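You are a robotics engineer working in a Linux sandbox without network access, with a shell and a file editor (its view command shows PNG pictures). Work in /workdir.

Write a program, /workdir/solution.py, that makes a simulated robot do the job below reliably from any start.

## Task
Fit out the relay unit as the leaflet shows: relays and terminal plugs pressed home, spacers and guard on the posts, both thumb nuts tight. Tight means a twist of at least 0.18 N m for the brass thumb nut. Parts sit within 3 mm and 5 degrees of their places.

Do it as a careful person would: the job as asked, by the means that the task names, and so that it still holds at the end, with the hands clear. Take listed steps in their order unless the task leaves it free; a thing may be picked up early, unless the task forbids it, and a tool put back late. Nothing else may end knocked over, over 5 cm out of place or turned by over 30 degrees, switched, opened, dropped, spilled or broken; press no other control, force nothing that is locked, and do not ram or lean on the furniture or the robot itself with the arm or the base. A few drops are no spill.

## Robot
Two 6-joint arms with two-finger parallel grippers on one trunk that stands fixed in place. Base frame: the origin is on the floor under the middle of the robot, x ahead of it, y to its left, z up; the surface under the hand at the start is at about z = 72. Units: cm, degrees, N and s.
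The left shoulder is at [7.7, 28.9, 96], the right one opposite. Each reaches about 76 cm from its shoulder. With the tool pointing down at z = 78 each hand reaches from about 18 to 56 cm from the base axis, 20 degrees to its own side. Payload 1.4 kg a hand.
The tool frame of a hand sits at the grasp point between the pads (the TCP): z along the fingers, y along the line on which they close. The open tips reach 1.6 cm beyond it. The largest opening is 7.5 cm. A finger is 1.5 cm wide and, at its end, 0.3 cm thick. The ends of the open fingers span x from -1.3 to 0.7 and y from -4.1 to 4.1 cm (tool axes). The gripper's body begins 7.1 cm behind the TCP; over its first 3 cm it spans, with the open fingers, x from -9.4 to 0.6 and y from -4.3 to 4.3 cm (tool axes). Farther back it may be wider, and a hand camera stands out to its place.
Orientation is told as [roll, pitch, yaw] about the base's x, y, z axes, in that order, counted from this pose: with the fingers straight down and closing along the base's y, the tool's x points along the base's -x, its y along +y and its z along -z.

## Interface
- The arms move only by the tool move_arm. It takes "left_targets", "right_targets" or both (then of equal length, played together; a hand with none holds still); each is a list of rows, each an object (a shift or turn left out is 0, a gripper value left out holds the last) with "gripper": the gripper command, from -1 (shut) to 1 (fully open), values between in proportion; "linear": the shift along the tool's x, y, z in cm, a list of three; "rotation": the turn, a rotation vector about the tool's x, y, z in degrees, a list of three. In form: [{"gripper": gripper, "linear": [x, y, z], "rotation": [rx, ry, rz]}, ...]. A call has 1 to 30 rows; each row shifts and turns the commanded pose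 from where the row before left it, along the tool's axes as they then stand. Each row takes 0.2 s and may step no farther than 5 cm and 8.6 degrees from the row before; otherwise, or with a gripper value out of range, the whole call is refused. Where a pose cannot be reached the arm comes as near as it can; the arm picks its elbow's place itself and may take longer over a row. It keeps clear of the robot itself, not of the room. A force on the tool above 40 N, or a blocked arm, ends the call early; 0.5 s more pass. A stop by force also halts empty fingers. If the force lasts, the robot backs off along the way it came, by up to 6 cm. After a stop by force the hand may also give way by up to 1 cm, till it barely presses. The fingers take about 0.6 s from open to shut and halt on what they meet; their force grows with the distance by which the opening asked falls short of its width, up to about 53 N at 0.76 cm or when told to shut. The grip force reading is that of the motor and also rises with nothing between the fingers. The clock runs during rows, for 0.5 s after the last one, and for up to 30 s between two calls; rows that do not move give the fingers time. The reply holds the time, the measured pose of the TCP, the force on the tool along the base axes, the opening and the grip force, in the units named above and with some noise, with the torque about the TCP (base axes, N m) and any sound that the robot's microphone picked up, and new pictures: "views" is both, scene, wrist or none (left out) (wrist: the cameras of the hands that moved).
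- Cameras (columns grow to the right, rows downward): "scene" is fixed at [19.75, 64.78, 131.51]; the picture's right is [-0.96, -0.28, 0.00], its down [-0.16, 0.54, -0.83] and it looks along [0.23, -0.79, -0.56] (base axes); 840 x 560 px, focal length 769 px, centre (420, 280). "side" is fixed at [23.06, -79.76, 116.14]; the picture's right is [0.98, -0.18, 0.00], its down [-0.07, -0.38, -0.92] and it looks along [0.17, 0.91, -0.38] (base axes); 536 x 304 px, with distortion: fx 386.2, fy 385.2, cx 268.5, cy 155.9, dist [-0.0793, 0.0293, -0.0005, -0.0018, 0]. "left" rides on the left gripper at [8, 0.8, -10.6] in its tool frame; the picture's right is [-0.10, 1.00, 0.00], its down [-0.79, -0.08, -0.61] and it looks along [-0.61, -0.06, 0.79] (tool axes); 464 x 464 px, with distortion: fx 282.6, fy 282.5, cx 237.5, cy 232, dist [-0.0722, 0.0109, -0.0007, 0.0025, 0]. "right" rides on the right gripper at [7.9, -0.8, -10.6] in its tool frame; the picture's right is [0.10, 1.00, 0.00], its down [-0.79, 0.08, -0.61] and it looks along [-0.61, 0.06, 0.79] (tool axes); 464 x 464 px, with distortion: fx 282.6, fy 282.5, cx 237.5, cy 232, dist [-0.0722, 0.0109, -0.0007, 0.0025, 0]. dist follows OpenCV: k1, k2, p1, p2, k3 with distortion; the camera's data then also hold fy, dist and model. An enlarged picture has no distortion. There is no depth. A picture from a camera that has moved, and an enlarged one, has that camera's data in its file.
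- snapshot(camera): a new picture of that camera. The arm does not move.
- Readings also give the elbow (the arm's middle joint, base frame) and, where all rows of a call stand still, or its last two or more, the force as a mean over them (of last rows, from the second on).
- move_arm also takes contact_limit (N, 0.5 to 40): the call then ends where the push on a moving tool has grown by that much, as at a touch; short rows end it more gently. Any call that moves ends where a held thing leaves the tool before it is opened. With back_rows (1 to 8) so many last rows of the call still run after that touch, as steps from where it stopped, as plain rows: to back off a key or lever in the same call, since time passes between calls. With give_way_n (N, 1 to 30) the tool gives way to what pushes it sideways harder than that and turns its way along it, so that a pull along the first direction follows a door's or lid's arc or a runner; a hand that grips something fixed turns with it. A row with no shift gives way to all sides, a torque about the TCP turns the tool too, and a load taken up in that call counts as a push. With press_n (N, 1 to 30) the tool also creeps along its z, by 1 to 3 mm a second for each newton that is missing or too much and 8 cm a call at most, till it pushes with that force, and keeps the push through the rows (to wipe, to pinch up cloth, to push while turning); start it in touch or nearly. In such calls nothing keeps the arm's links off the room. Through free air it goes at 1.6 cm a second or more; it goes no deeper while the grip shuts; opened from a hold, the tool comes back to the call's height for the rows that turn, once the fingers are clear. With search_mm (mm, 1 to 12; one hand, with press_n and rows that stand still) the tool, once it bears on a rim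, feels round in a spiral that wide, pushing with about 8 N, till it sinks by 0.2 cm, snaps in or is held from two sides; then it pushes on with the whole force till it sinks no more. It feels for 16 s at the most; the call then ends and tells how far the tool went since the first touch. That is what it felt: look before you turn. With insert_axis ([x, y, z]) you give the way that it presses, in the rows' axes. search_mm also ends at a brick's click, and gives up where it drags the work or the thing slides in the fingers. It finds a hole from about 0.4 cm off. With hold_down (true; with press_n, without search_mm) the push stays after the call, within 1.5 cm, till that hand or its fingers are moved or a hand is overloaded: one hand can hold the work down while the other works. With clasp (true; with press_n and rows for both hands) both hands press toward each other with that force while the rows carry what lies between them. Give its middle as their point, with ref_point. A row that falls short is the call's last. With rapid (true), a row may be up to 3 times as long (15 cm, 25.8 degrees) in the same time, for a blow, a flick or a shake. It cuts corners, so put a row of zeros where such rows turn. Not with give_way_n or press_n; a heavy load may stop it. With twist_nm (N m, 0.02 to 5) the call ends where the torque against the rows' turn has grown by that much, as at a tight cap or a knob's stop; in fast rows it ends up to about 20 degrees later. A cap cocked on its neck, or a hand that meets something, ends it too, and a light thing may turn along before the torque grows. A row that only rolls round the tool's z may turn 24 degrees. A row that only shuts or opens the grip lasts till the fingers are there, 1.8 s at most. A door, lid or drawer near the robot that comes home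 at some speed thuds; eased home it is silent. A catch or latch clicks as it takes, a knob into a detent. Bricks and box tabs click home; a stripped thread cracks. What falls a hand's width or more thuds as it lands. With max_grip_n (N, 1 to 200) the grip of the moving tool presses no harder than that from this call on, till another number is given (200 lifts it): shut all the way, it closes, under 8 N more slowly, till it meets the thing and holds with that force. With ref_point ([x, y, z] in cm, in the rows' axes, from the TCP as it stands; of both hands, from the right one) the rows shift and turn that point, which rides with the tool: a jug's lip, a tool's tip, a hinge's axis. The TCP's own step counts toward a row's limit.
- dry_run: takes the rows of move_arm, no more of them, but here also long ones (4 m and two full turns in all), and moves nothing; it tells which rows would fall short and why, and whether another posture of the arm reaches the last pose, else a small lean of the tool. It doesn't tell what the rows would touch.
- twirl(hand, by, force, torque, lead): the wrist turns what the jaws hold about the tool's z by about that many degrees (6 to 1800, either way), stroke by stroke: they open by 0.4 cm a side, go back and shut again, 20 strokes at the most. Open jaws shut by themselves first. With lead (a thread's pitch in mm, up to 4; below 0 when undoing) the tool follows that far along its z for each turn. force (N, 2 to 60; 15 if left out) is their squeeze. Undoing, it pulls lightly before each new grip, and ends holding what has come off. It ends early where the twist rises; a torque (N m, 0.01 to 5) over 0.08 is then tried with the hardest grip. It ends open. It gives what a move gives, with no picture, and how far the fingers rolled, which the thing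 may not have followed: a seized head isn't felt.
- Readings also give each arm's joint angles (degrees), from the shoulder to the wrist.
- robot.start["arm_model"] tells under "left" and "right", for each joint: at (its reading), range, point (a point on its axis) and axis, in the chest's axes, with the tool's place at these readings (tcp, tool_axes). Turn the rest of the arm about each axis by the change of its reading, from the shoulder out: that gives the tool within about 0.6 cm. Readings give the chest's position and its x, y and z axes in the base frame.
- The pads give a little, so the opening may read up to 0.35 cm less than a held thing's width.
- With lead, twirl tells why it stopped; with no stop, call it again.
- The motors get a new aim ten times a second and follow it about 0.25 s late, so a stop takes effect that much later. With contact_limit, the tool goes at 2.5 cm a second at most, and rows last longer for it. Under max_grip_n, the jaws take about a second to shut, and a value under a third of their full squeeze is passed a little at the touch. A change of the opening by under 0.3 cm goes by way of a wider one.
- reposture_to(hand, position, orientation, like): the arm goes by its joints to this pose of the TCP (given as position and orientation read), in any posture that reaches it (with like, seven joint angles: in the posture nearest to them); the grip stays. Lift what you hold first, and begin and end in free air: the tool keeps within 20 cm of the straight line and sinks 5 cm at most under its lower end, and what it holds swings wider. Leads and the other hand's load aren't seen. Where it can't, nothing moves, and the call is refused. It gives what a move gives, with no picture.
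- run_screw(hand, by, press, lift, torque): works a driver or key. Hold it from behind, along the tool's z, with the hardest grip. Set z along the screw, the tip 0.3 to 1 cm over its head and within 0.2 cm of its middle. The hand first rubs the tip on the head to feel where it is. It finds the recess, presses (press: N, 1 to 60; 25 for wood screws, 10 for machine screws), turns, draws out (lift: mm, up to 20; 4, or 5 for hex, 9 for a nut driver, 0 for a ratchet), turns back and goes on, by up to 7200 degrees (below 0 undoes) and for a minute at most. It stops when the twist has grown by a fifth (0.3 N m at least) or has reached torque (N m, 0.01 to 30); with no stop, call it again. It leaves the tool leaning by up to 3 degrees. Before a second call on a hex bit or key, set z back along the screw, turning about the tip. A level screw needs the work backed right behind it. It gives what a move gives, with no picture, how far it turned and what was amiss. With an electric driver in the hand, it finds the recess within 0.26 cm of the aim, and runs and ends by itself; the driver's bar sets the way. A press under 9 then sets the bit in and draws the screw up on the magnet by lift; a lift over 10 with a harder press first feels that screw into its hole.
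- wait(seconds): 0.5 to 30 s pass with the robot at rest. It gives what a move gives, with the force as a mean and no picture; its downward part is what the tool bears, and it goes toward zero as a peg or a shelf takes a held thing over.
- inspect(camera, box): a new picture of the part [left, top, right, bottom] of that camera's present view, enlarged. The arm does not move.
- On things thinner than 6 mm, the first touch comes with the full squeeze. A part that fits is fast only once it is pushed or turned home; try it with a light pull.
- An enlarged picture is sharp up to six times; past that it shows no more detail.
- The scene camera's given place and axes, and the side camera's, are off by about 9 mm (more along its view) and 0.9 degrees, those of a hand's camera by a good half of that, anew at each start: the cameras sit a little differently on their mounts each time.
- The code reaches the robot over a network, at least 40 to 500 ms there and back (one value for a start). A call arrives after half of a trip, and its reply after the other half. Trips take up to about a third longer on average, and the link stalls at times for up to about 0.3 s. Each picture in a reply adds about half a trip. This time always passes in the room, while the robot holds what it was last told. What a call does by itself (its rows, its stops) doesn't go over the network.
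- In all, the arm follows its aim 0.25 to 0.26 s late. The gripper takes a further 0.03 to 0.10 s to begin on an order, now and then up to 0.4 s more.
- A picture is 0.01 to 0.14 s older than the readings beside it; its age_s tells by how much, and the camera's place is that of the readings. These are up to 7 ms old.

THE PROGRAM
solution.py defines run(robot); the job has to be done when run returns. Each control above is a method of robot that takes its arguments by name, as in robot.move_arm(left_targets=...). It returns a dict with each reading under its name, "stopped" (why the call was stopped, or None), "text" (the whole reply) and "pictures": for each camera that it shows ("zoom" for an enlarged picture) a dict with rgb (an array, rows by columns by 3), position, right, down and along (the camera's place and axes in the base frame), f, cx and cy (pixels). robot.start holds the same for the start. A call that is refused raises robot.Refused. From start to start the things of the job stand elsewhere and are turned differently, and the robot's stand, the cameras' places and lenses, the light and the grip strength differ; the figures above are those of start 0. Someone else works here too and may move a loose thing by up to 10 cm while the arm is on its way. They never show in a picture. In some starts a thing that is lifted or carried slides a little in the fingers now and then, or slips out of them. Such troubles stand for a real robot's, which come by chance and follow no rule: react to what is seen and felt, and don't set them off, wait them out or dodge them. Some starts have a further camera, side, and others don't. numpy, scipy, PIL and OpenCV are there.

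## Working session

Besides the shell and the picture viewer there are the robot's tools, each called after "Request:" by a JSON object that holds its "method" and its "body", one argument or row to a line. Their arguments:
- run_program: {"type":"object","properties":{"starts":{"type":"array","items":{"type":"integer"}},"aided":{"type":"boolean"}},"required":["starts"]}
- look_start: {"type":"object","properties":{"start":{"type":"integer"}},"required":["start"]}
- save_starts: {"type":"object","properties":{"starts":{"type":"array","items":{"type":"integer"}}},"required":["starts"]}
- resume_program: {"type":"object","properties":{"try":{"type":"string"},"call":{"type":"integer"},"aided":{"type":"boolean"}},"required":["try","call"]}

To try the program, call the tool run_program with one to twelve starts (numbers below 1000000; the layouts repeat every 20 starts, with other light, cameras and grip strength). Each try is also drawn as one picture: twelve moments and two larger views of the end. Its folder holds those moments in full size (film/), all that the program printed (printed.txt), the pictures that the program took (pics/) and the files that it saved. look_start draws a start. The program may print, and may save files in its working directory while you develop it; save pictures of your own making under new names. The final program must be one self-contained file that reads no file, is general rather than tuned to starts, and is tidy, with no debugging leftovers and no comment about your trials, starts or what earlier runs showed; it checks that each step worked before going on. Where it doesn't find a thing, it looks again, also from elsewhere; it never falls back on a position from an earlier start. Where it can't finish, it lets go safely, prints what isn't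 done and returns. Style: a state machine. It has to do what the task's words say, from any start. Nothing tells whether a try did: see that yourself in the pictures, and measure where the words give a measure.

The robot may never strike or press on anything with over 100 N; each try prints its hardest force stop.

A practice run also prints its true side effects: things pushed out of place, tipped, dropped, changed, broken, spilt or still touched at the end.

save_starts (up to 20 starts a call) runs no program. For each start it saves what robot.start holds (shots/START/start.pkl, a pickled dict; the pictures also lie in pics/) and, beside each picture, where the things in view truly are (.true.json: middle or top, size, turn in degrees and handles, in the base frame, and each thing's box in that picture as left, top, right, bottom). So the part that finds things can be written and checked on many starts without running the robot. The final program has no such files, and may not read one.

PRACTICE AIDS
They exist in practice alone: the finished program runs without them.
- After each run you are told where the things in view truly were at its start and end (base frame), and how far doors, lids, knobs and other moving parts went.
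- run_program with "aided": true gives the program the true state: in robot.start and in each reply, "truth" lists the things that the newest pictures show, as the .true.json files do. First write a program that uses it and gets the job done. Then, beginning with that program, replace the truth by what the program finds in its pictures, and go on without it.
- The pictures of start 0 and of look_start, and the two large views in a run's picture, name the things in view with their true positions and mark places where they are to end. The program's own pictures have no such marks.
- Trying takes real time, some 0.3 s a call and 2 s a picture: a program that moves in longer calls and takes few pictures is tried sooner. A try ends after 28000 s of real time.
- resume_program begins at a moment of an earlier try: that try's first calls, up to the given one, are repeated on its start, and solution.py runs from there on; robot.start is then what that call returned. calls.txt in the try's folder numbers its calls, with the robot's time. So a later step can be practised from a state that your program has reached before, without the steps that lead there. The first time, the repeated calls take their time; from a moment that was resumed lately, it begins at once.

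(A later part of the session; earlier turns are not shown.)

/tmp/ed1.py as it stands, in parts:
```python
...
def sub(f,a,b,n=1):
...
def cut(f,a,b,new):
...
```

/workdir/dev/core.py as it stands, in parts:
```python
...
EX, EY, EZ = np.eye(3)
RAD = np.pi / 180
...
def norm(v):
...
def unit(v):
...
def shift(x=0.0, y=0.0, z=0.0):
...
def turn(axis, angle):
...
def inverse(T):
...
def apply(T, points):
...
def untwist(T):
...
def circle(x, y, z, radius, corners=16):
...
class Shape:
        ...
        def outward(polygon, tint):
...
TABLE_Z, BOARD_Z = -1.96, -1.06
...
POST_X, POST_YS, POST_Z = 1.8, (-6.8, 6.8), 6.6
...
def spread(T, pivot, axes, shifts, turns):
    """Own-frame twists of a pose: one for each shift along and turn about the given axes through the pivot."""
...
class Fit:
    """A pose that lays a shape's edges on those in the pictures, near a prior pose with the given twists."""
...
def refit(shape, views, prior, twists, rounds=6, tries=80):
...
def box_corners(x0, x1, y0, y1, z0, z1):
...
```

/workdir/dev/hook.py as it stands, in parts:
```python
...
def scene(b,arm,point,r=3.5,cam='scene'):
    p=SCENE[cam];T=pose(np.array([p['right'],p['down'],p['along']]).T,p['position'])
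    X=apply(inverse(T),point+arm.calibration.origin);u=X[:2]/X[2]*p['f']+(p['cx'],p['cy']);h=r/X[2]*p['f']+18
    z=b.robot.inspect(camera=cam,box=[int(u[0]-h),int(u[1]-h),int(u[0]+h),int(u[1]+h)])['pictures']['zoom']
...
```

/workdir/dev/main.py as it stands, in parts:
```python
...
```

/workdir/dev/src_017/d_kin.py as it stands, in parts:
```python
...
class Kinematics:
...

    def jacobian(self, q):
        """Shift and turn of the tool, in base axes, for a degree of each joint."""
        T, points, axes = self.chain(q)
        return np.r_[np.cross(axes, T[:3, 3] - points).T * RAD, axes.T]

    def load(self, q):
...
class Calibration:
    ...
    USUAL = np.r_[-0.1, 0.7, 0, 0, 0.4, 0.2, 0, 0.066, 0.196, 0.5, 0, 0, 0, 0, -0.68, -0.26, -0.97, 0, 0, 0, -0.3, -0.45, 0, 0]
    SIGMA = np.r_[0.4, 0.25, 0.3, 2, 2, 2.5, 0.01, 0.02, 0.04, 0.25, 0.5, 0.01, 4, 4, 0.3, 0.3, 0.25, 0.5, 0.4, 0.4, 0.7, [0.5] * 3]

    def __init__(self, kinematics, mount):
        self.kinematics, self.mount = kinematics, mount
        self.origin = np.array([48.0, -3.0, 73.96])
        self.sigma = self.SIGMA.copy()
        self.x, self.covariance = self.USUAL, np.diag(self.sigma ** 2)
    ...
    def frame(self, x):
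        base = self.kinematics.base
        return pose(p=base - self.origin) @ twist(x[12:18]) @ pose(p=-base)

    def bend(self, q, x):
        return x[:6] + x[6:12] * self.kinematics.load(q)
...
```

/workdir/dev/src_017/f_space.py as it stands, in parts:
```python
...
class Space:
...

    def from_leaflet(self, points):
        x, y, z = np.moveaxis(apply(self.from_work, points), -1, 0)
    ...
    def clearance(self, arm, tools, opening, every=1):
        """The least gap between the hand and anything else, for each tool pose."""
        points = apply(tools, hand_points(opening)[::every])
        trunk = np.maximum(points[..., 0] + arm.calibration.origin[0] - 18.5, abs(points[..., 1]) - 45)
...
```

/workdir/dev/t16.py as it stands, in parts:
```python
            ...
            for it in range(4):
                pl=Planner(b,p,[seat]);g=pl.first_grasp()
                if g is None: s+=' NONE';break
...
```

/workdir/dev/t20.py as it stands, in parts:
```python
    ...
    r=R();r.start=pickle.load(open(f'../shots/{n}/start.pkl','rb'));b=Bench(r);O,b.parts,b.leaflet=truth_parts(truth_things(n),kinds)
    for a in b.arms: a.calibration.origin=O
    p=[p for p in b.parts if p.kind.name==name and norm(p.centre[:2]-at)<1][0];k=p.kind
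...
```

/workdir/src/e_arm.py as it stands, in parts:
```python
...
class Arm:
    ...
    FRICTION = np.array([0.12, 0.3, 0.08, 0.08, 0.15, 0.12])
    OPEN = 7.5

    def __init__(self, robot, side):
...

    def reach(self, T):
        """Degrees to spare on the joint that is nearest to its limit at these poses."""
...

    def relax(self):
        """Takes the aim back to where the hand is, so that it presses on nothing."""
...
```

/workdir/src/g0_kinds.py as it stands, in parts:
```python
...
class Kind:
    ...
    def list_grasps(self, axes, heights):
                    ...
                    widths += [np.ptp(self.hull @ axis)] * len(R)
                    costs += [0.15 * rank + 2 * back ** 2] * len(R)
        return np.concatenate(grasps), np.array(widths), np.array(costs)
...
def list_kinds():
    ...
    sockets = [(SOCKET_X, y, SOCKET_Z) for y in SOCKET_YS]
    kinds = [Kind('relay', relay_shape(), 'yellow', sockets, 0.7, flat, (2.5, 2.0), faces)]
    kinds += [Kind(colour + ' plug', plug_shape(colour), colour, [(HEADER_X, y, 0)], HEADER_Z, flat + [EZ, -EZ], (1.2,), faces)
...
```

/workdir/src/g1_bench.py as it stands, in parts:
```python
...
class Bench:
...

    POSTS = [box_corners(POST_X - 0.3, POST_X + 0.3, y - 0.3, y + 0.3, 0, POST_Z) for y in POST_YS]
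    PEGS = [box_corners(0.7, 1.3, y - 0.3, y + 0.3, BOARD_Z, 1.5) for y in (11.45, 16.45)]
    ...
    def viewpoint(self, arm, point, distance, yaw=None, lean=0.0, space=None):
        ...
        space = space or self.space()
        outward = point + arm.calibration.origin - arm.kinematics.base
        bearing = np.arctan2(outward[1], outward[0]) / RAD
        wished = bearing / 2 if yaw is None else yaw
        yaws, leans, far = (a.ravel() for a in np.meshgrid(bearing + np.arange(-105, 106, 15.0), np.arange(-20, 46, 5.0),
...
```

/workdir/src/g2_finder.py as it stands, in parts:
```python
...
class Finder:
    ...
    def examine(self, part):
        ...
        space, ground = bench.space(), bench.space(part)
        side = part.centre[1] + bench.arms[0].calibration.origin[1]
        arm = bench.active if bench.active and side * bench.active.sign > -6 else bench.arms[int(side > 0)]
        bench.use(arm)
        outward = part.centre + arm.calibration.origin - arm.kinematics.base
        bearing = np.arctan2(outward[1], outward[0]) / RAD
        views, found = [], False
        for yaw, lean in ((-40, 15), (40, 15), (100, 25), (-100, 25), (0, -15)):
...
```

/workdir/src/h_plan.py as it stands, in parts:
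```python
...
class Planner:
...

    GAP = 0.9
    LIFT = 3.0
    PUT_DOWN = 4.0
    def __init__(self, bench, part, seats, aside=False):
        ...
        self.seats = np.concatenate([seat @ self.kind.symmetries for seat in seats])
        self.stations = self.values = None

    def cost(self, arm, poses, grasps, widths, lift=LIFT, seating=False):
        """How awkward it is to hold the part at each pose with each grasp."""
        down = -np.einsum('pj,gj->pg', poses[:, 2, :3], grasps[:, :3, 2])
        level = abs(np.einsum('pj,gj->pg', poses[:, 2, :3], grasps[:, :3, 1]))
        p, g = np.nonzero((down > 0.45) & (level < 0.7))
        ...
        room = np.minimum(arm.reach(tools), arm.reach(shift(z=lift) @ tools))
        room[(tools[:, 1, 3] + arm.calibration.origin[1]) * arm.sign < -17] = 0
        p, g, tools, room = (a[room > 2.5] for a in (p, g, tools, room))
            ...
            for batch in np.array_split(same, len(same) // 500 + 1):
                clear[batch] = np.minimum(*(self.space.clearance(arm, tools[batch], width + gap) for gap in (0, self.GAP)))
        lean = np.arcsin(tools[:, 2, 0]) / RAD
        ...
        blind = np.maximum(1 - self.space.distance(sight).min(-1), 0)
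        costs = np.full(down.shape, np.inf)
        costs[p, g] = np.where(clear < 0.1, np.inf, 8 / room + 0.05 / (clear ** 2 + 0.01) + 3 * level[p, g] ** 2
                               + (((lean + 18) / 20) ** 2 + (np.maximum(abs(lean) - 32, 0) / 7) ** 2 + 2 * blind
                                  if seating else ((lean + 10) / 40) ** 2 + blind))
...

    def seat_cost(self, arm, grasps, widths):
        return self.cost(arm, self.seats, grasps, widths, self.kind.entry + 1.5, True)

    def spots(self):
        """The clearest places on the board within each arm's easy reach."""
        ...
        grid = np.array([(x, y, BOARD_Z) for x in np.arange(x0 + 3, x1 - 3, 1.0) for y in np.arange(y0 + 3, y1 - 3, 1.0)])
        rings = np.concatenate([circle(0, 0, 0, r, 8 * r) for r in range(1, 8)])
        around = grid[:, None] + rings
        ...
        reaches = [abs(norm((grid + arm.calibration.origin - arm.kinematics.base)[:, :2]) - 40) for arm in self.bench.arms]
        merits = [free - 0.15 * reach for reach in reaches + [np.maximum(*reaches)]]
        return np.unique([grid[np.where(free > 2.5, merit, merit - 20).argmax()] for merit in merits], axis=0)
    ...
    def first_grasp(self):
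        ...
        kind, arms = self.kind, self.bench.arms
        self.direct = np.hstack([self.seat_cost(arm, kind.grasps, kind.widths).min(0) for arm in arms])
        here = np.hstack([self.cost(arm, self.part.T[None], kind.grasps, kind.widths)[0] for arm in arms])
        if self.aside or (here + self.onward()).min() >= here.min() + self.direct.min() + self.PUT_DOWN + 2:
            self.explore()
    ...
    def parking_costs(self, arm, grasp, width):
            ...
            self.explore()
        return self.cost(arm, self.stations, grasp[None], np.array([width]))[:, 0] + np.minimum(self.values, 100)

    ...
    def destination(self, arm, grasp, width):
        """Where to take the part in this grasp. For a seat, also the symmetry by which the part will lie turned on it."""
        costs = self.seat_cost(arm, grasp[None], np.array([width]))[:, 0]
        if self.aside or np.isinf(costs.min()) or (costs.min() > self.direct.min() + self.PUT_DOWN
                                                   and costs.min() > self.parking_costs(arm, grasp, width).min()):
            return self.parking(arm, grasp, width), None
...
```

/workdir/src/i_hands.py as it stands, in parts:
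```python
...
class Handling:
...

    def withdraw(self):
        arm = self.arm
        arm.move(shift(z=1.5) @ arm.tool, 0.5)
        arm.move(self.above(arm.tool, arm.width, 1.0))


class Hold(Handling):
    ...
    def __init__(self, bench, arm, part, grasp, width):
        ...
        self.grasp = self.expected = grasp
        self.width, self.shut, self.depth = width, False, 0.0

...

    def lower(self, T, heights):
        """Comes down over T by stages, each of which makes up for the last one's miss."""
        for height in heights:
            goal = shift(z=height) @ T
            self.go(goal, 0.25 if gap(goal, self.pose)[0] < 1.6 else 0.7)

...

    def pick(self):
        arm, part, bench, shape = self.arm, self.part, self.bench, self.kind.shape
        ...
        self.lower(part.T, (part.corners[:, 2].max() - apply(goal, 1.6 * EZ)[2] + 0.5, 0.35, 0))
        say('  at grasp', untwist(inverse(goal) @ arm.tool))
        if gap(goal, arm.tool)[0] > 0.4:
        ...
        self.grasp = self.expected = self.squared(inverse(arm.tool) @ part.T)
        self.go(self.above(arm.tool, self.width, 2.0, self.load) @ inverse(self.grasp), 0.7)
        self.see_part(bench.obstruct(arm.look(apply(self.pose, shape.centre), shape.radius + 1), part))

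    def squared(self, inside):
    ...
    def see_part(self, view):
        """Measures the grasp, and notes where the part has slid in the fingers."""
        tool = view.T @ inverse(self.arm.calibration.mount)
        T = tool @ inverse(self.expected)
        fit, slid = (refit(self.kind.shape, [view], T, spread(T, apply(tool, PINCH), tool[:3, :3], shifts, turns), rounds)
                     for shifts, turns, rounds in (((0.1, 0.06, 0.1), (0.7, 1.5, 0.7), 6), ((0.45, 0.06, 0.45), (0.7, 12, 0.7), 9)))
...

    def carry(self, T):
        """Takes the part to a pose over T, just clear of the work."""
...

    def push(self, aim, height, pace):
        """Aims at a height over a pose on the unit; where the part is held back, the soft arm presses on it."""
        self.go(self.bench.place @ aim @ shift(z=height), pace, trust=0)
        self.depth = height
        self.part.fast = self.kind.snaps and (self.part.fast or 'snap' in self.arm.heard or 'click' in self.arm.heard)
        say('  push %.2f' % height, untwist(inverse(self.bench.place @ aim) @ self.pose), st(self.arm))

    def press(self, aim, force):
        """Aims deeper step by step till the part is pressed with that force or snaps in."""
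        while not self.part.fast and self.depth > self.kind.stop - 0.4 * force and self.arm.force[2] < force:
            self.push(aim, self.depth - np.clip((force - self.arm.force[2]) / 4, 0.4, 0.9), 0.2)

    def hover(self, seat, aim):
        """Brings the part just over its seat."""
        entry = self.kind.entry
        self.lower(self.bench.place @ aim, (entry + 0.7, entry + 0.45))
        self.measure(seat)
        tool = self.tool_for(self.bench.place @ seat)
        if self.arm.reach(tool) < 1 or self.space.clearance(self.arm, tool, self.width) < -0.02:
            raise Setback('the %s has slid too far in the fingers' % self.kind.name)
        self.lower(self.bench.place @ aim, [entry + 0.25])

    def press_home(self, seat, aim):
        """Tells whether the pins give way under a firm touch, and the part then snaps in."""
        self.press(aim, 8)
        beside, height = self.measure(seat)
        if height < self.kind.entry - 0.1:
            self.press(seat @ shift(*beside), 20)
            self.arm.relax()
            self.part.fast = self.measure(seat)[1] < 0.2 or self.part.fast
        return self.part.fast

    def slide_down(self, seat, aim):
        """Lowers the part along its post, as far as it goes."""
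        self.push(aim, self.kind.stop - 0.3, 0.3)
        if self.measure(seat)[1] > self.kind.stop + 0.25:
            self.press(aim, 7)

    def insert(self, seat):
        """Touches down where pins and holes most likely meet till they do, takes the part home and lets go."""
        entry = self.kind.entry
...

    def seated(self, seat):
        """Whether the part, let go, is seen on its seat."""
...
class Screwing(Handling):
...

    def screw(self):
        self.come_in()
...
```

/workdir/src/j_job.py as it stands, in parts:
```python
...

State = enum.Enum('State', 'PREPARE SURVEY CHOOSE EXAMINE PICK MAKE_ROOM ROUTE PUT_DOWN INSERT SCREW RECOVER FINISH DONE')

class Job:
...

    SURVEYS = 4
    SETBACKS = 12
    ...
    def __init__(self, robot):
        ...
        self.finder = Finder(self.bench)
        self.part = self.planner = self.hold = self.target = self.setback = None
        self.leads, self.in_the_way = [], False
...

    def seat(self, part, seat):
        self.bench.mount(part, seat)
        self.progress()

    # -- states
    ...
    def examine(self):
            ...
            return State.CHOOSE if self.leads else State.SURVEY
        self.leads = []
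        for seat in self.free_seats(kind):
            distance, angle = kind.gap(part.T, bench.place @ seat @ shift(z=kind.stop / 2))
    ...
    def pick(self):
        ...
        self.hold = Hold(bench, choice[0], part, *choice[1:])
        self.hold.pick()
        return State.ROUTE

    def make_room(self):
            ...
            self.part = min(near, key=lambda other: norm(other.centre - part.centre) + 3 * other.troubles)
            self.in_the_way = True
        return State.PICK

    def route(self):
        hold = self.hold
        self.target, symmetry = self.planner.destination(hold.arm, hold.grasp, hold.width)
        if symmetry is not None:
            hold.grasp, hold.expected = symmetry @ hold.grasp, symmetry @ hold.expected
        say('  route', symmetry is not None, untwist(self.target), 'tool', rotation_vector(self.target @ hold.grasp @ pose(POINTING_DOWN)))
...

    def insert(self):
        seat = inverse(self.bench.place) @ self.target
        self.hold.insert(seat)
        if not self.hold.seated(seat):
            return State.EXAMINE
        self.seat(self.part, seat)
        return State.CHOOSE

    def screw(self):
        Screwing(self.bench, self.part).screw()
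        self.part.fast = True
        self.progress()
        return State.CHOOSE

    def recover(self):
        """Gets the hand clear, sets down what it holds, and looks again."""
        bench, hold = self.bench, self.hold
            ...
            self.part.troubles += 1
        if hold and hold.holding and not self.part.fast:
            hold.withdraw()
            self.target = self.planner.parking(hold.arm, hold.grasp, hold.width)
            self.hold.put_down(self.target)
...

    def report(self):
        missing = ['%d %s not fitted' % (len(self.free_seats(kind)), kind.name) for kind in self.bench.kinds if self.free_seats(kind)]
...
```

```bash
cd /workdir; cp -r src /tmp/src_019; cat > /tmp/e1.py <<'P'
exec(open('/tmp/ed1.py').read())
# --- 1 origin
sub('d_kin.py','''    def jacobian(self, q):
        """Shift and turn of the tool, in base axes, for a degree of each joint."""
        T, points, axes = self.chain(q)
        return np.r_[np.cross(axes, T[:3, 3] - points).T * RAD, axes.T]
''','''    def torques(self, q, point, force):
        """Torque on each joint (N m) of a force, in base axes, at a point in the tool frame."""
        T, points, axes = self.chain(q)
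        return np.cross(axes, apply(T, point) - points) @ force / 100
''')
sub('d_kin.py','''    SIGMA = np.r_''','''    ORIGIN = np.array([48.0, -3.0, 73.96])
    SIGMA = np.r_''')
sub('d_kin.py','''        self.origin = np.array([48.0, -3.0, 73.96])\n''','')
sub('d_kin.py','base - self.origin','base - self.ORIGIN')
sub('d_kin.py','''    def bend(self, q, x):''','''    def in_base(self, points):
        return apply(inverse(self.frame(self.x)), points)

    def bend(self, q, x):''')
sub('e_arm.py','''    def reach(self, T):''','''    def outward(self, points):
        """The level way from the shoulder to these points."""
        return (self.calibration.in_base(points) - self.kinematics.base)[..., :2]

    def bearing(self, point):
        x, y = self.outward(point)
        return np.arctan2(y, x) / RAD

    def reach(self, T):''')
cut('f_space.py','''        points = apply(tools, hand_points(opening)[::every])''',None,'''        balls = hand_points(opening)[::every]
        read, joints, axes = arm.kinematics.chain(arm.calibration.joints(tools))
        x, y, z = np.moveaxis(apply(read, balls), -1, 0)
        trunk = np.maximum(x - np.interp(z, (88, 92), (17.2, 15.9)), abs(y) - 42)
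        motor = apply(arm.calibration.frame(arm.calibration.x), joints[..., 4, :] + 7 * axes[..., 4, :])
        return np.minimum((np.minimum(self.distance(apply(tools, balls)), trunk) - HAND_RADII[::every]).min(-1),
                          self.from_leaflet(motor) - 3.5)
''')
sub('g1_bench.py','''        outward = point + arm.calibration.origin - arm.kinematics.base
        bearing = np.arctan2(outward[1], outward[0]) / RAD
''','''        bearing = arm.bearing(point)
''')
sub('g2_finder.py','side = part.centre[1] + bench.arms[0].calibration.origin[1]','side = bench.arms[0].calibration.in_base(part.centre)[1]')
sub('g2_finder.py','''        outward = part.centre + arm.calibration.origin - arm.kinematics.base
        bearing = np.arctan2(outward[1], outward[0]) / RAD
''','''        bearing = arm.bearing(part.centre) + (0, 25, -25)[part.troubles % 3]
''')
sub('h_plan.py','(tools[:, 1, 3] + arm.calibration.origin[1]) * arm.sign','arm.calibration.in_base(tools[:, :3, 3])[:, 1] * arm.sign')
# --- 5 spots
sub('f_space.py','''    def from_leaflet(self, points):''','''    def floor_room(self, points):
        """The level distance to the nearest thing that stands higher than the board."""
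        x, y, _ = self.cells(points)
        return cv2.distanceTransform((self.heights < BOARD_Z + 0.25).astype(np.uint8), cv2.DIST_L2, 5)[x, y] * self.CELL

    def from_leaflet(self, points):''')
cut('h_plan.py','''        rings = np.concatenate(''','''        merits = [free''','''        free = np.minimum(self.space.floor_room(grid), 8)
        reaches = [abs(norm(arm.outward(grid)) - 40) for arm in self.bench.arms]
''')
P
python3 /tmp/e1.py; grep -n "origin\b" src/*.py dev/hook.py | grep -v '#\|"""'; grep -n jacobian src/*; sed -i 's/point+arm.calibration.origin/arm.calibration.in_base(point)/' dev/hook.py
python3 - <<'P'
import pickle
for n in range(0,20,2):
    s=pickle.load(open(f'/workdir/shots/{n}/start.pkl','rb'));print(n,s['chest position'],s['arm_model']['right']['point'][0])
P
grep -n "" runs/019_start124/out.txt | grep -v option | sed -n '/INSERT spacer/,$p' | head -40 | cut -c1-200
```

```text
dev/hook.py:28:    X=apply(inverse(T),point+arm.calibration.origin);u=X[:2]/X[2]*p['f']+(p['cx'],p['cy']);h=r/X[2]*p['f']+18
0 [-0.02, 0.0, 96.0] [6.0, -30.0, -4.09]
2 [0.01, -0.01, 95.99] [6.0, -30.0, -4.09]
4 [-0.01, -0.0, 96.0] [6.0, -30.0, -4.09]
6 [-0.0, 0.01, 96.01] [6.0, -30.0, -4.09]
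8 [-0.01, -0.01, 96.01] [6.0, -30.0, -4.09]
10 [0.01, 0.0, 96.02] [6.0, -30.0, -4.09]
12 [0.02, 0.01, 95.98] [6.0, -30.0, -4.09]
14 [-0.02, -0.01, 96.0] [6.0, -30.0, -4.09]
16 [-0.01, -0.01, 96.0] [6.0, -30.0, -4.09]
18 [-0.0, -0.02, 95.99] [6.0, -30.0, -4.09]
306:## INSERT spacer clock 635
307:checkpoint 337 INSERT
308:  unit [-0.27 -0.66 0.08] [0.08 -0.03 -0.04] sup 0.86 match 0.61 seen 1523 pic 133
309:  in hand [-0.10 -0.00 -0.09 0.08 -0.17 -0.10] sup 0.91 match 0.60 | wide [-0.10 -0.00 -0.09 0.07 -0.18 -0.10] sup 0.91 match 0.60 pic 134
310:  measured [-0.31 -0.54 9.15 0.15 0.34 0.18]
311:  unit [-0.31 -0.66 0.07] [-0.00 -0.05 -0.09] sup 0.86 match 0.66 seen 1542 pic 135
312:  in hand [-0.10 -0.00 -0.08 0.07 -0.16 -0.13] sup 0.94 match 0.58 | wide [-0.10 -0.00 -0.08 0.07 -0.16 -0.13] sup 0.94 match 0.58 pic 136
313:  measured [-0.15 -0.13 7.38 0.02 0.19 0.23]
314: peck [0.00 0.00]
315:  unit [-0.26 -0.65 0.08] [0.00 -0.03 -0.02] sup 0.88 match 0.67 seen 1436 pic 137
316:  in hand [-0.10 -0.00 -0.09 0.07 -0.17 -0.11] sup 0.92 match 0.58 | wide [-0.10 -0.00 -0.09 0.07 -0.18 -0.11] sup 0.92 match 0.58 pic 138
317:  measured [0.04 -0.04 7.25 -0.01 -0.11 -0.26]
318:SETBACK Setback('the spacer has slid too far in the fingers')
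319:## RECOVER spacer clock 648
320:checkpoint 347 RECOVER
321:## CHOOSE spacer clock 672
322:checkpoint 357 CHOOSE
323:## EXAMINE spacer clock 672
324:examine spacer [139, 140] [11.42 20.71 2.50 -19.49 -178.81 0.31] sup 1.00 match 0.93 lead 1.96
325:## PICK spacer clock 680
326:  plan left width 1.4 total 1.5 tool [2.91 -19.67 17.41] at [11.41 20.70 0.05]
327:  pick fit [0.16 0.10 0.07 0.03 0.04 -1.91] sup 0.99 match 0.93 pic 141
328:  at grasp [-0.02 -0.07 -0.02 0.10 -0.10 0.07]
329:  closed 1.31 1.424
330:  in hand [-0.04 -0.01 -0.07 -0.06 0.21 -0.11] sup 0.92 match 0.70 | wide [-0.04 -0.01 -0.07 -0.06 0.20 -0.12] sup 0.92 match 0.70 pic 142
331:## ROUTE spacer clock 702
332:  route True [1.80 6.80 0.00 0.00 0.00 0.00] tool [-15.81 -15.76 -89.11]
333:## INSERT spacer clock 702
334:checkpoint 370 INSERT
335:  unit [-0.23 -0.46 0.03] [-0.08 -0.02 -0.20] sup 0.87 match 0.63 seen 1595 pic 143
336:  in hand [-0.03 -0.01 -0.07 -0.01 0.20 -0.08] sup 0.92 match 0.64 | wide [-0.03 -0.01 -0.07 -0.01 0.19 -0.08] sup 0.92 match 0.64 pic 144
337:  measured [-0.25 -0.43 8.97 -0.04 0.45 0.50]
338:  unit [-0.28 -0.67 0.05] [-0.00 -0.05 -0.05] sup 0.87 match 0.67 seen 1531 pic 145
339:  in hand [-0.03 -0.01 -0.07 -0.03 0.20 -0.09] sup 0.92 match 0.66 | wide [-0.03 -0.01 -0.07 -0.03 0.18 -0.09] sup 0.92 match 0.66 pic 146
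340:  measured [-0.07 -0.32 7.85 -0.15 -0.08 -0.14]
341: peck [0.00 0.00]
342:  unit [-0.27 -0.65 0.07] [0.01 -0.04 -0.06] sup 0.87 match 0.66 seen 1471 pic 147
343:  in hand [-0.03 -0.01 -0.07 -0.02 0.18 -0.06] sup 0.88 match 0.60 | wide [-0.03 -0.01 -0.07 -0.02 0.16 -0.06] sup 0.88 match 0.60 pic 148
344:  measured [0.08 0.10 7.26 0.09 -0.38 -0.17]
345:SETBACK Setback('the spacer has slid too far in the fingers')
```

```bash
cd /workdir; cat > /tmp/e2.py <<'P'
exec(open('/tmp/ed1.py').read())
sub('e_arm.py','''    OPEN = 7.5
''','''    SOFTNESS = np.array([0.716, 0.716, 0.716, 5.73, 5.73, 5.73])
    OPEN = 7.5
''')
sub('e_arm.py','''    def relax(self):''','''    def press(self, T, point, force):
        """Aims each joint so far beyond a pose that the tool, held there, pushes straight down at one of its points."""
        q, kinematics = self.calibration.joints(T), self.kinematics
        aim = np.clip(q + self.SOFTNESS * kinematics.torques(q, point, -force * EZ), kinematics.low + 0.7, kinematics.high - 0.7)
        return self.follow(self.joint_way(self.goal, aim, 0.4), trust=0)

    def relax(self):''')
sub('g1_bench.py',"POSTS = [box_corners(POST_X - 0.3, POST_X + 0.3, y - 0.3, y + 0.3, 0, POST_Z) for y in POST_YS]","POSTS = [circle(POST_X, y, POST_Z, 0.25, 8) for y in POST_YS]")
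sub('g0_kinds.py','(2.5, 2.0), faces','(2.5, 2.0, 1.3, 0.6), faces')
sub('g0_kinds.py','0.15 * rank + 2','0.15 * rank ** 2 + 2')
# planner
sub('h_plan.py','''    GAP = 0.9
''','''    GAP, NARROW_GAP = 0.9, 0.55
''')
sub('h_plan.py','''        self.stations = self.values = None

    def cost(self, arm, poses, grasps, widths, lift=LIFT, seating=False):
        """How awkward it is to hold the part at each pose with each grasp."""''','''        self.stations = self.values = None
        self.gap = self.GAP

    def cost(self, arm, poses, grasps, widths, least=0.1, gap=GAP, seating=False):
        """How awkward it is to hold the part at each pose with each grasp, the fingers open by a gap and that clear."""
        lift = self.kind.entry + 1.5 if seating else self.LIFT''')
sub('h_plan.py','width + gap) for gap in (0, self.GAP)))','width + wider) for wider in (0, gap)))')
sub('h_plan.py','''np.where(clear < 0.1, np.inf, 8 / room + 0.05 / (clear ** 2 + 0.01) + 3 * level[p, g] ** 2
''','''np.where(clear < least, np.inf, 8 / room + cramped + 3 * level[p, g] ** 2
''')
sub('h_plan.py','''        costs = np.full(down.shape, np.inf)
''','''        cramped = 0.05 / (np.maximum(clear, 0.1) ** 2 + 0.01) + 25 * np.maximum(0.1 - clear, 0)
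        costs = np.full(down.shape, np.inf)
''')
sub('h_plan.py','''    def seat_cost(self, arm, grasps, widths):
        return self.cost(arm, self.seats, grasps, widths, self.kind.entry + 1.5, True)

''','')
sub('h_plan.py','''        self.direct = np.hstack([self.seat_cost(arm, kind.grasps, kind.widths).min(0) for arm in arms])
        here = np.hstack([self.cost(arm, self.part.T[None], kind.grasps, kind.widths)[0] for arm in arms])
''','''        self.direct = np.hstack([self.cost(arm, self.seats, kind.grasps, kind.widths, seating=True).min(0) for arm in arms])
        for least, self.gap in ((0.1, self.GAP), (0.0, self.NARROW_GAP), (-0.3, self.NARROW_GAP))[:1 + self.part.troubles]:
            here = np.hstack([self.cost(arm, self.part.T[None], kind.grasps, kind.widths, least, self.gap)[0] for arm in arms])
            if np.isfinite(here.min()):
                break
''')
sub('h_plan.py','grasp[None], np.array([width]))[:, 0] + np.minimum','grasp[None], np.array([width]), 0.0)[:, 0] + np.minimum')
sub('h_plan.py','costs = self.seat_cost(arm, grasp[None], np.array([width]))[:, 0]','costs = self.cost(arm, self.seats, grasp[None], np.array([width]), -0.03, seating=True)[:, 0]')
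sub('h_plan.py','costs.min() > self.direct.min() + self.PUT_DOWN\n','costs.min() > self.direct.min() + 2 * self.PUT_DOWN\n')
# hands
sub('i_hands.py','''    def withdraw(self):
        arm = self.arm
        arm.move(shift(z=1.5) @ arm.tool, 0.5)
        arm.move(self.above(arm.tool, arm.width, 1.0))
''','''    def way_up(self, tool):
        """The steepest direction in which the open fingers pass along a part between them."""
        return unit(EZ - tool[:3, 1] * tool[2, 1])

    def withdraw(self):
        arm = self.arm
        arm.move(pose(p=1.5 * self.way_up(arm.tool)) @ arm.tool, 0.5)
        arm.move(self.above(arm.tool, arm.width, 1.0))
''')
sub('i_hands.py','self.width, self.shut, self.depth = width, False, 0.0','self.width, self.shut, self.engaged = width, False, False')
sub('i_hands.py','''    def lower(self, T, heights):''','''    def lower(self, T, heights, up=EZ):''')
sub('i_hands.py','goal = shift(z=height) @ T\n            self.go','goal = pose(p=height * up) @ T\n            self.go')
cut('i_hands.py','    def pick(self):','        say(\'  at grasp\'','''    def take(self, spare):
        """Has a last look at the part from over it, and closes the fingers on it from that much wider."""
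        arm, part, bench, shape = self.arm, self.part, self.bench, self.kind.shape
        bench.use(arm)
        bench.travel(arm, self.above(part.T @ self.grasp, arm.OPEN, Planner.LIFT), arm.OPEN)
        view = bench.obstruct(arm.look(part.centre, shape.radius + 1), part)
        fit = refit(shape, [view], part.T, spread(part.T, part.centre, np.eye(3), (0.25, 0.25, 0.15), (1.5, 1.5, 4)))
        say('  pick fit', untwist(inverse(part.T) @ fit.T), 'sup %.2f match %.2f' % (fit.support, fit.match), 'pic', view.n)
        if self.plausible(fit, 0.4, 0.3):
            part.T = fit.T
        elif self.space.distance(np.linspace(part.centre, view.T[:3, 3], 30)[4:]).min() > 0.8:
            raise Setback('the %s is not seen where it was' % self.kind.name)
        goal = self.tool_for(part.T)
        up = self.way_up(goal)
        arm.grip(self.width + spare)
        self.lower(part.T, (((part.corners - apply(goal, 1.6 * EZ)) @ up).max() + 0.5, 0.35, 0), up)
''')
sub('i_hands.py','''        self.go(self.above(arm.tool, self.width, 2.0, self.load) @ inverse(self.grasp), 0.7)
        self.see_part(bench.obstruct(arm.look(apply(self.pose, shape.centre), shape.radius + 1), part))
''','''
    def lift(self):
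        self.arm.relax()
        self.go(self.drift @ self.above(self.arm.tool, self.width, 2.0, self.load) @ inverse(self.grasp), 0.7)

    def look_in_hand(self):
        arm, shape = self.arm, self.kind.shape
        view = arm.look(apply(arm.tool @ inverse(self.grasp), shape.centre), shape.radius + 1)
        self.see_part(self.bench.obstruct(view, self.part))

    @staticmethod
    def plausible(fit, support, match):
        """Edges that fit well count even where the colours tell little."""
        return fit.support > support and (fit.match > match or (fit.support > 0.7 and fit.match > -0.1))
''')
cut('i_hands.py',"        fit, slid = (refit(self.kind.shape","    def carry(self",'''        near, far = (spread(T, apply(tool, PINCH), tool[:3, :3], shifts, turns)
                     for shifts, turns in (((0.1, 0.06, 0.1), (0.7, 1.5, 0.7)), ((0.45, 0.06, 0.45), (0.7, 12, 0.7))))
        fit, slid = refit(shape, [view], T, near), refit(shape, [view], T, far, 9)
        kept = Fit(shape, [view], tool @ inverse(self.grasp), T, near, (3, 2.5))
        say('  in hand', untwist(inverse(tool) @ fit.T @ self.expected), 'sup %.2f match %.2f kept %.2f' % (fit.support, fit.match, kept.support), '| wide', untwist(inverse(tool) @ slid.T @ self.expected), 'sup %.2f match %.2f' % (slid.support, slid.match), 'pic', view.n)
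        fit = kept if kept.support > fit.support else fit
        fit = slid if slid.support > fit.support + 0.08 and slid.match > fit.match - 0.1 else fit
        self.grasp = inverse(fit.T) @ tool
        if fit is slid or fit.support > 0.7:
            self.expected = self.squared(inverse(tool) @ fit.T)
        if not self.plausible(fit, 0.33, 0.2):
            raise Setback('the %s is not seen as it should sit in the fingers' % self.kind.name)

''')
sub('i_hands.py','''        tool = view.T @ inverse(self.arm.calibration.mount)
        T = tool''','''        shape, tool = self.kind.shape, view.T @ inverse(self.arm.calibration.mount)
        T = tool''')
cut('i_hands.py','    def push(self, aim','    def seated(self','''    def push(self, aim, height, pace):
        """Aims at a height over a pose on the unit; where the part is held back, the soft arm presses on it."""
        self.go(self.bench.place @ aim @ shift(z=height), pace, trust=0)
        say('  push %.2f' % height, untwist(inverse(self.bench.place @ aim) @ self.pose), st(self.arm))

    def press(self, tool, forces):
        """Presses straight down about a tool pose with one force after the other, till the part snaps in."""
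        for force in forces:
            if not self.part.fast:
                if not self.arm.press(tool, inverse(self.grasp)[:3, 3], force):
                    raise Setback('the hand was stopped with the ' + self.kind.name)
                self.part.fast = self.kind.snaps and ('snap' in self.arm.heard or 'click' in self.arm.heard)
                say('  push %.2f' % force, untwist(inverse(shift(z=-1) @ self.drift @ tool @ inverse(self.grasp)) @ shift(z=-1) @ self.pose), st(self.arm))

    def hover(self, seat, aim):
        """Brings the part just over its seat."""
        entry = self.kind.entry
        self.lower(self.bench.place @ aim, (entry + 0.7, entry + 0.45))
        self.measure(seat)
        home = self.bench.place @ seat
        if self.arm.reach(self.tool_for(home)) < 0.5 or self.space.clearance(self.arm, home @ self.grasp, self.width) < -0.08:
            raise Setback('the %s has slid too far in the fingers' % self.kind.name)
        self.lower(self.bench.place @ aim, [entry + 0.25])

    def press_home(self, seat, height):
        """Tells whether the pins give way under a firm touch, and if so presses the part home from that height."""
        home = shift(z=-height) @ self.arm.tool
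        for forces in ((3, 5.5), range(8, 28, 3)):
            self.press(home, forces)
            if self.part.fast:
                self.engaged = True
                break
            beside, height = self.measure(seat)
            self.engaged = height < self.kind.entry - 0.1 and norm(beside) < 0.35
            if not self.engaged:
                break
        return self.engaged

    def slide_down(self, seat, aim):
        """Lowers the part along its post, as far as it goes."""
        self.engaged = True
        self.push(aim, self.kind.stop - 0.3, 0.3)
        rest = self.measure(seat)[1] - self.kind.stop
        if rest > 0.25:
            self.press(shift(z=-min(rest, 0.8)) @ self.arm.tool, (2, 4))

    def insert(self, seat):
        """Touches down where pins and holes most likely meet till they do, and takes the part home."""
        entry = self.kind.entry
        self.carry(self.bench.place @ seat @ shift(z=entry + 0.5))
        self.measure(seat)
        self.lower(self.bench.place @ seat, [entry + 1.0])
        self.measure(seat)
        offsets = np.stack(np.meshgrid(*[np.linspace(-0.45, 0.45, 31)] * 2), -1)
        belief = (1 + (norm(offsets) / 0.24) ** 2) ** -3
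        for _ in range(self.PECKS):
            best = offsets.reshape(-1, 2)[cv2.GaussianBlur(belief, (0, 0), 2.5).argmax()]
            say(' peck', best)
            self.hover(seat, seat @ shift(*best))
            self.push(seat @ shift(*best), entry - 0.8, 0.1)
            beside, height = self.measure(seat)
            if self.kind.snaps:
                if norm(beside) < 0.3 and self.press_home(seat, min(height, entry)):
                    return
            elif height < entry - 0.35 and norm(beside) < 0.4:
                return self.slide_down(seat, seat @ shift(*beside))
            belief *= 1 - 0.85 * np.exp(-0.5 * (norm(offsets - beside) / 0.09) ** 2)
            self.arm.relax()
            self.go(shift(z=1.0) @ self.pose, 0.5)
        raise Setback('the %s did not go onto its seat' % self.kind.name)

''')
# job
sub('j_job.py',"PUT_DOWN INSERT SCREW RECOVER FINISH DONE')","PUT_DOWN INSERT PRESS CHECK SCREW '\n                           'RECOVER FINISH DONE')")
sub('j_job.py','SURVEYS = 4','SURVEYS = 6')
sub('j_job.py','self.target = self.setback = None','self.target = self.seat = self.setback = None')
sub('j_job.py','''    def seat(self, part, seat):
        self.bench.mount(part, seat)
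        self.progress()
''','''    def fitted(self):
        self.bench.mount(self.part, self.seat)
        self.progress()
        return State.CHOOSE

    def set_down(self):
        """Puts away a part that the hand still holds free of the unit. Tells whether there was one."""
        hold = self.hold
        if not (hold and hold.holding) or hold.engaged:
            return False
        hold.lift()
        hold.put_down(self.planner.parking(hold.arm, hold.grasp, hold.width))
        return True
''')
cut('j_job.py','        self.leads = []\n        for seat in','    def pick(self)','''        self.leads, self.seat = [], None
        rise = kind.entry / 2 if kind.snaps else kind.stop / 2
        for seat in self.free_seats(kind):
            distance, angle = kind.gap(part.T, bench.place @ seat @ shift(z=rise))
            if distance < 0.45 + rise and angle < 8:
                self.seat = seat
        part.fast = part.fast and self.seat is not None
        return self.fitted() if self.seat is not None and (part.fast or not kind.snaps) else State.PICK

''')
sub('j_job.py','''        self.hold.pick()
        return State.ROUTE
''','''        self.hold.take(self.planner.gap)
        return State.ROUTE if self.seat is None else State.PRESS
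''')
sub('j_job.py','''            self.in_the_way = True
''','''            self.in_the_way, self.seat = True, None
''')
sub('j_job.py','''        hold = self.hold
        self.target, symmetry''','''        hold = self.hold
        hold.lift()
        hold.look_in_hand()
        self.target, symmetry''')
cut('j_job.py','    def insert(self):','    def screw(self)','''    def insert(self):
        self.seat = inverse(self.bench.place) @ self.target
        self.hold.insert(self.seat)
        return State.CHECK

    def press(self):
        """The part stood on its seat without being home."""
        self.hold.engaged = True
        height = self.hold.measure(self.seat)[1]
        return State.CHECK if self.hold.press_home(self.seat, min(height, self.part.kind.entry)) else State.ROUTE

    def check(self):
        self.hold.release()
        return self.fitted() if self.hold.seated(self.seat) else State.EXAMINE

''')
cut('j_job.py','        if hold and hold.holding and not self.part.fast:\n            hold.withdraw()\n            self.target','    def report','''        dropped = hold and hold.shut and not hold.holding
        if not self.set_down():
            bench.back_off()
        if dropped:
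            bench.parts.remove(self.part)
        self.hold = None
        lost = dropped or getattr(self.setback, 'survey', False) or self.setbacks % 3 == 0
        return State.SURVEY if lost else State.CHOOSE

    def finish(self):
        try:
            self.set_down()
        except Setback:
            self.hold.release()
        self.bench.back_off()
        for arm in self.bench.arms:
            self.bench.park(arm)
        return State.DONE

''')
P
python3 /tmp/e2.py && python3 dev/build.py dev/hook.py dev/main.py && bash dev/smoke.sh; cd dev; sed -i 's/for a in b.arms: a.calibration.origin=O/for a in b.arms: a.calibration.ORIGIN=O/' t16.py t20.py; sed -i 's/pl=Planner(b,p,\[seat\]);g=pl.first_grasp()/p.troubles=0;p.rough=False;pl=Planner(b,p,[seat]);g=pl.first_grasp()\n                while g is None and p.troubles<2: p.troubles+=1;s+=" T%d"%p.troubles;g=pl.first_grasp()/' t16.py; (python3 t16.py 3 8 > /tmp/a.txt & python3 t16.py 11 15 18 > /tmp/b.txt; wait); cat /tmp/a.txt /tmp/b.txt
```

```text
undefined set()
unknown attrs set()
reached first move
[1728, 648, 648, 648, 2592, 216, 1296]
layout 3
relay [11.40 15.90 -0.66] tilt 90: | 16.8 r w2.1 (15,40)->(60,40) at [-9.86 13.95] | 8.3 l w2.1 (60,-30)->(30,60) at [-9.17 15.14] | 1.1 l w2.7 (-60,30)->(-90,30) 4.7s
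relay [-2.50 -16.10 1.04] tilt 0: | 0.5 r w2.7 (82,20)->(90,20) 0.1s
relay [4.40 -15.60 1.04] tilt 0: | 4.8 r w2.1 (-44,10)->(60,10) at [1.83 -16.86] | 0.4 r w2.7 (-30,20)->(90,20) 3.6s
orange plug [-18.70 8.40 -1.26] tilt 90: T1 T2 | 17.0 r w2.0 (-18,-30)->(90,60) at [1.83 -16.86] | 0.9 r w2.0 (90,20)->(-0,20) 4.5s
green plug [-19.40 -9.80 -0.96] tilt 0: | 2.0 r w2.9 (76,20)->(-0,20) 0.1s
blue plug [-16.60 -22.20 -0.06] tilt 0: | 1.6 r w1.5 (-41,0)->(90,0) 0.1s
spacer [-18.20 14.30 0.44] tilt 0: | 0.9 r w1.4 (90,20)->(90,20) 1.8s
spacer [-0.90 15.90 1.34] tilt 0: | 1.0 l w1.4 (-0,20)->(-90,20) 2.0s
guard [-11.20 -17.00 0.64] tilt 0: | 0.6 r w3.8 (91,20)->(90,20) 0.1s
nut [-4.30 -27.00 -1.36] tilt 0: | 1.2 r w2.6 (-70,10)->(30,10) 0.5s
nut [-11.80 -2.20 -0.46] tilt 0: | 1.4 l w2.6 (-67,10)->(-30,10) 0.7s
layout 8
relay [1.40 14.40 1.04] tilt 0: | 6.3 l w2.1 (-49,20)->(-90,20) at [-14.17 7.14] | 1.6 r w2.1 (90,30)->(-0,30) 4.7s
relay [-12.40 -4.20 1.04] tilt 0: | 1.3 r w2.1 (50,30)->(-0,30) 0.2s
relay [-8.50 7.50 1.04] tilt 0: | 3.7 l w2.7 (6,30)->(-90,30) 0.1s
orange plug [-11.10 1.40 -0.06] tilt 0: | 0.9 l w2.0 (6,20)->(-0,20) 0.1s
green plug [0.00 -25.90 -0.36] tilt 26: | 1.8 r w1.5 (-39,18)->(90,20) 0.1s
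blue plug [-19.60 -12.30 -1.26] tilt 90: | 14.7 r w2.0 (86,10)->(60,10) at [-13.30 3.64] | 9.2 r w3.8 (150,-40)->(60,50) at [-14.17 0.14] | 0.9 r w3.8 (60,20)->(-0,20) 3.2s
spacer [-5.50 -14.80 1.34] tilt 0: | 2.1 r w1.4 (9,30)->(15,30) 1.0s
spacer [-8.00 21.30 0.44] tilt 0: | 2.1 l w1.4 (-47,30)->(-15,30) 1.1s
guard [-11.20 -17.00 0.64] tilt 0: | 5.9 r w3.8 (91,40)->(90,40) 0.1s
nut [7.70 -16.30 -1.16] tilt 19: T1 T2 | 8.1 r w2.6 (44,19)->(30,20) 6.3s
nut [-15.50 14.10 -0.46] tilt 0: | 1.7 l w2.6 (-67,20)->(-30,20) 0.3s
[1728, 648, 648, 648, 2592, 216, 1296]
layout 11
relay [-9.20 -3.60 1.04] tilt 0: | 0.7 l w2.7 (51,20)->(-90,20) 0.2s
relay [-19.90 -4.20 0.14] tilt 0: | 0.6 l w2.1 (-93,20)->(-0,20) 0.2s
relay [-4.70 13.60 1.04] tilt 0: | 1.7 l w2.7 (45,30)->(-90,30) 0.1s
orange plug [-0.70 -15.60 -0.06] tilt 0: | 1.0 r w1.5 (-5,20)->(90,20) 0.1s
green plug [-16.90 -24.50 -0.06] tilt 0: | 5.6 r w1.5 (-43,0)->(-0,0) at [-14.17 -1.86] | 0.8 l w2.9 (-90,20)->(-0,20) 1.6s
blue plug [-18.40 11.80 -0.46] tilt 20: | 7.4 l w3.8 (35,-10)->(90,-30) at [-7.17 16.14] | 0.9 l w3.8 (-90,20)->(-0,20) 1.4s
spacer [14.60 21.60 0.44] tilt 0: | 4.3 l w1.4 (-47,40)->(15,40) 2.2s
spacer [-4.70 -20.50 1.34] tilt 0: | 1.6 l w1.4 (-65,30)->(-90,30) 1.9s
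guard [-11.20 -17.00 0.64] tilt 0: | 0.6 l w3.8 (-89,20)->(-90,20) 0.1s
nut [7.60 -13.40 -0.96] tilt 44: | 10.0 r w2.6 (-60,14)->(135,-30) 2.1s
nut [-10.80 6.20 -0.46] tilt 0: | 1.2 l w2.6 (-41,10)->(-30,10) 0.5s
layout 15
relay [-12.20 -0.40 1.04] tilt 0: | 1.4 r w2.1 (9,20)->(-0,20) 0.1s
relay [-19.70 -4.70 -0.96] tilt 90: | 9.3 r w2.1 (84,40)->(-120,-50) at [2.83 -19.86] | 0.6 r w2.1 (60,20)->(-0,20) 3.3s
relay [-10.70 7.50 1.04] tilt 0: | 0.5 r w2.7 (122,20)->(90,20) 0.1s
orange plug [-0.40 -13.00 -0.06] tilt 0: | 1.1 r w1.5 (96,20)->(90,20) 0.1s
green plug [-5.10 14.80 -0.06] tilt 0: | 3.7 r w1.5 (85,0)->(-90,0) 0.1s
blue plug [-12.40 14.80 -0.06] tilt 0: | 1.0 r w1.5 (-36,10)->(90,10) 0.1s
spacer [-18.10 11.30 0.44] tilt 0: | 0.9 r w1.4 (89,20)->(90,20) 1.8s
spacer [-6.30 -12.80 1.34] tilt 0: | 1.0 r w1.4 (-35,20)->(90,20) 2.5s
guard [-11.30 -14.00 0.64] tilt 6: | 2.8 r w3.8 (95,0)->(90,0) 0.1s
nut [-0.80 -26.00 -1.16] tilt 18: | 1.9 r w2.6 (28,4)->(15,20) 0.6s
nut [-4.30 -16.90 -0.46] tilt 0: | 1.3 r w2.6 (3,10)->(30,10) 0.5s
layout 18
relay [9.00 15.50 -0.66] tilt 90: | 13.8 l w2.1 (-5,20)->(-60,20) at [-12.49 -4.05] | 8.9 l w2.1 (-60,50)->(60,-40) at [-13.17 -2.86] | 1.3 l w2.1 (-120,20)->(-0,20) 7.7s
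relay [-5.70 17.30 1.04] tilt 0: | 0.4 l w2.7 (-16,20)->(-90,20) 0.1s
relay [-19.30 18.30 -0.56] tilt 99: | 10.6 l w2.1 (78,-39)->(-60,60) at [-10.17 15.14] | 1.3 l w2.1 (-60,20)->(-0,20) 4.5s
orange plug [-0.30 -12.60 -0.06] tilt 0: | 1.0 r w2.0 (2,20)->(-0,20) 0.1s
green plug [-11.40 3.80 -0.06] tilt 0: | 0.8 l w2.9 (-88,20)->(-0,20) 0.1s
blue plug [-0.70 -27.00 -0.96] tilt 0: | 3.1 r w3.8 (124,10)->(-0,10) 0.1s
spacer [-20.10 -6.20 0.44] tilt 0: | 1.0 l w1.4 (-81,20)->(-90,20) 2.0s
spacer [-0.60 15.80 1.34] tilt 0: | 1.0 l w1.4 (26,20)->(-90,20) 1.8s
guard [-10.10 -16.40 0.64] tilt 0: | 0.6 l w3.8 (-90,20)->(-90,20) 0.1s
nut [-18.40 1.90 -0.76] tilt 90: | 14.8 l w2.6 (-7,-10)->(60,-10) at [-13.85 -1.30] | 9.3 r w2.6 (60,60)->(135,-30) 4.6s
nut [-7.30 -29.30 -1.36] tilt 0: | 2.2 r w2.6 (-43,30)->(45,30) 0.6s
```

```bash
cd /workdir/dev; cat > t21.py <<'P'
from dv import *
exec(open('truth.py').read())
kinds=list_kinds()
class R: pass
def lean(T): return -np.arcsin(T[...,2,0])/RAD
def yaw(T): return np.arctan2(-T[...,0,1],T[...,1,1])/RAD
for n,name,at in ((3,'orange plug',(-18.7,8.4)),(8,'nut',(7.7,-16.3))):
    r=R();r.start=pickle.load(open(f'../shots/{n}/start.pkl','rb'));b=Bench(r);O,b.parts,b.leaflet=truth_parts(truth_things(n),kinds)
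    for a in b.arms: a.calibration.ORIGIN=O
    for p in b.parts: p.rough=False
    p=[p for p in b.parts if p.kind.name==name and norm(p.centre[:2]-at)<1][0];k=p.kind
    print(n,name,p.centre,'leaflet',b.leaflet[:3,3],'zaxis',p.T[:3,2],b.arms[0].kinematics.low,b.arms[0].kinematics.high)
    sp=b.space(p)
    for extra in (0,90,180,270):
        T=pose(p=p.centre)@turn(EZ,extra)@pose(p=-p.centre)@p.T
        for a in b.arms:
            tools=T@k.grasps
            ok=(-tools[:,2,2]>0.45)&(abs(tools[:,2,1])<0.7)
            tl=tools[ok];w=k.widths[ok]
            room=np.minimum(a.reach(tl),a.reach(shift(z=3)@tl))
            clear=np.array([min(sp.clearance(a,t[None],ww+g)[0] for g in (0,.55)) for t,ww in zip(tl,w)])
            s=np.where(room>2.5,clear,-9);o=np.argsort(-s)[:2]
            def why(i):
                P=apply(tl[i],hand_points(w[i]+.55));d=sp.distance(P)-HAND_RADII;return '%.2f@%s lf %.2f'%(d.min(),hand_points(w[i])[d.argmin()],(sp.from_leaflet(P)-HAND_RADII).min())
            print(extra,a.side,' | '.join('yaw %.0f lean %.0f w %.1f room %.1f clear %.2f %s'%(yaw(tl[i]),lean(tl[i]),w[i],room[i],clear[i],why(i)) for i in o if s[i]>-1))
P
python3 t21.py
```

```text
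3 orange plug [-18.70 8.40 -1.26] leaflet [11.10 -6.98 -1.96] zaxis [0.95 -0.31 0.00] [-147.99 -28.00 0.00 -164.23 -88.00 -118.00] [173.01 178.00 161.23 11.77 88.00 118.00]
0 right yaw -18 lean -10 w 2.0 room 43.3 clear -0.03 -0.03@[-0.97 1.33 1.15] lf 18.62 | yaw -18 lean -10 w 2.0 room 42.7 clear -0.03 -0.03@[-0.97 1.33 1.15] lf 18.70
0 left yaw -18 lean -10 w 2.0 room 39.1 clear -0.03 -0.03@[-0.97 1.33 1.15] lf 18.62 | yaw -18 lean -10 w 2.0 room 38.5 clear -0.03 -0.03@[-0.97 1.33 1.15] lf 18.70
90 right yaw -18 lean -10 w 2.0 room 42.9 clear 0.18 0.18@[-0.97 1.30 1.15] lf 18.88 | yaw -18 lean -10 w 2.0 room 43.4 clear 0.11 0.11@[-1.39 1.38 0.70] lf 18.80
90 left yaw -18 lean -10 w 2.0 room 38.8 clear 0.18 0.18@[-0.97 1.30 1.15] lf 18.88 | yaw -18 lean -10 w 2.0 room 39.4 clear 0.11 0.11@[-1.39 1.38 0.70] lf 18.80
180 right yaw -18 lean -10 w 2.0 room 43.1 clear 0.31 0.37@[-0.97 1.33 1.15] lf 19.05 | yaw 162 lean 30 w 2.0 room 6.4 clear 0.22 0.22@[0.58 -1.41 0.70] lf 16.38
180 left yaw -18 lean -10 w 2.0 room 39.1 clear 0.30 0.37@[-0.97 1.33 1.15] lf 19.05 | yaw -18 lean -10 w 2.0 room 39.6 clear 0.11 0.11@[-1.39 1.41 0.70] lf 18.97
270 right yaw -18 lean -10 w 2.0 room 42.9 clear 0.18 0.18@[-0.97 1.30 1.15] lf 18.88 | yaw 162 lean 30 w 2.0 room 6.1 clear 0.11 0.11@[0.58 -1.38 0.70] lf 16.21
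270 left yaw -18 lean -10 w 2.0 room 38.8 clear 0.18 0.18@[-0.97 1.30 1.15] lf 18.88 | yaw -18 lean -10 w 2.0 room 39.4 clear 0.11 0.11@[-1.39 1.38 0.70] lf 18.80
8 nut [7.70 -16.30 -1.16] leaflet [12.30 -2.70 -1.96] zaxis [-0.23 0.23 0.95] [-148.01 -28.01 0.00 -164.24 -88.00 -118.00] [172.99 177.99 161.23 11.76 88.00 118.00]
0 right yaw 105 lean 3 w 2.6 room 3.0 clear -0.03 -0.03@[-0.60 1.53 1.55] lf 2.59 | yaw 75 lean 10 w 2.6 room 24.0 clear -0.03 -0.03@[-0.60 1.53 1.55] lf 2.88
0 left 
90 right yaw 103 lean -0 w 2.6 room 27.6 clear -0.03 -0.03@[-0.60 1.53 1.55] lf 2.56 | yaw 73 lean 16 w 2.6 room 14.2 clear -0.03 -0.03@[-0.60 1.53 1.55] lf 2.78
90 left 
180 right yaw 13 lean 19 w 2.6 room 4.5 clear 0.17 0.17@[-9.50 -3.67 -5.20] lf 0.17 | yaw 13 lean 29 w 2.6 room 38.1 clear 0.12 0.12@[0.58 -1.53 1.55] lf 2.06
180 left 
270 right yaw 73 lean 52 w 2.6 room 13.9 clear -0.03 -0.03@[0.58 1.53 1.55] lf 2.40 | yaw 73 lean 52 w 2.6 room 13.9 clear -0.03 -0.03@[0.19 1.53 1.55] lf 2.29
270 left 
```

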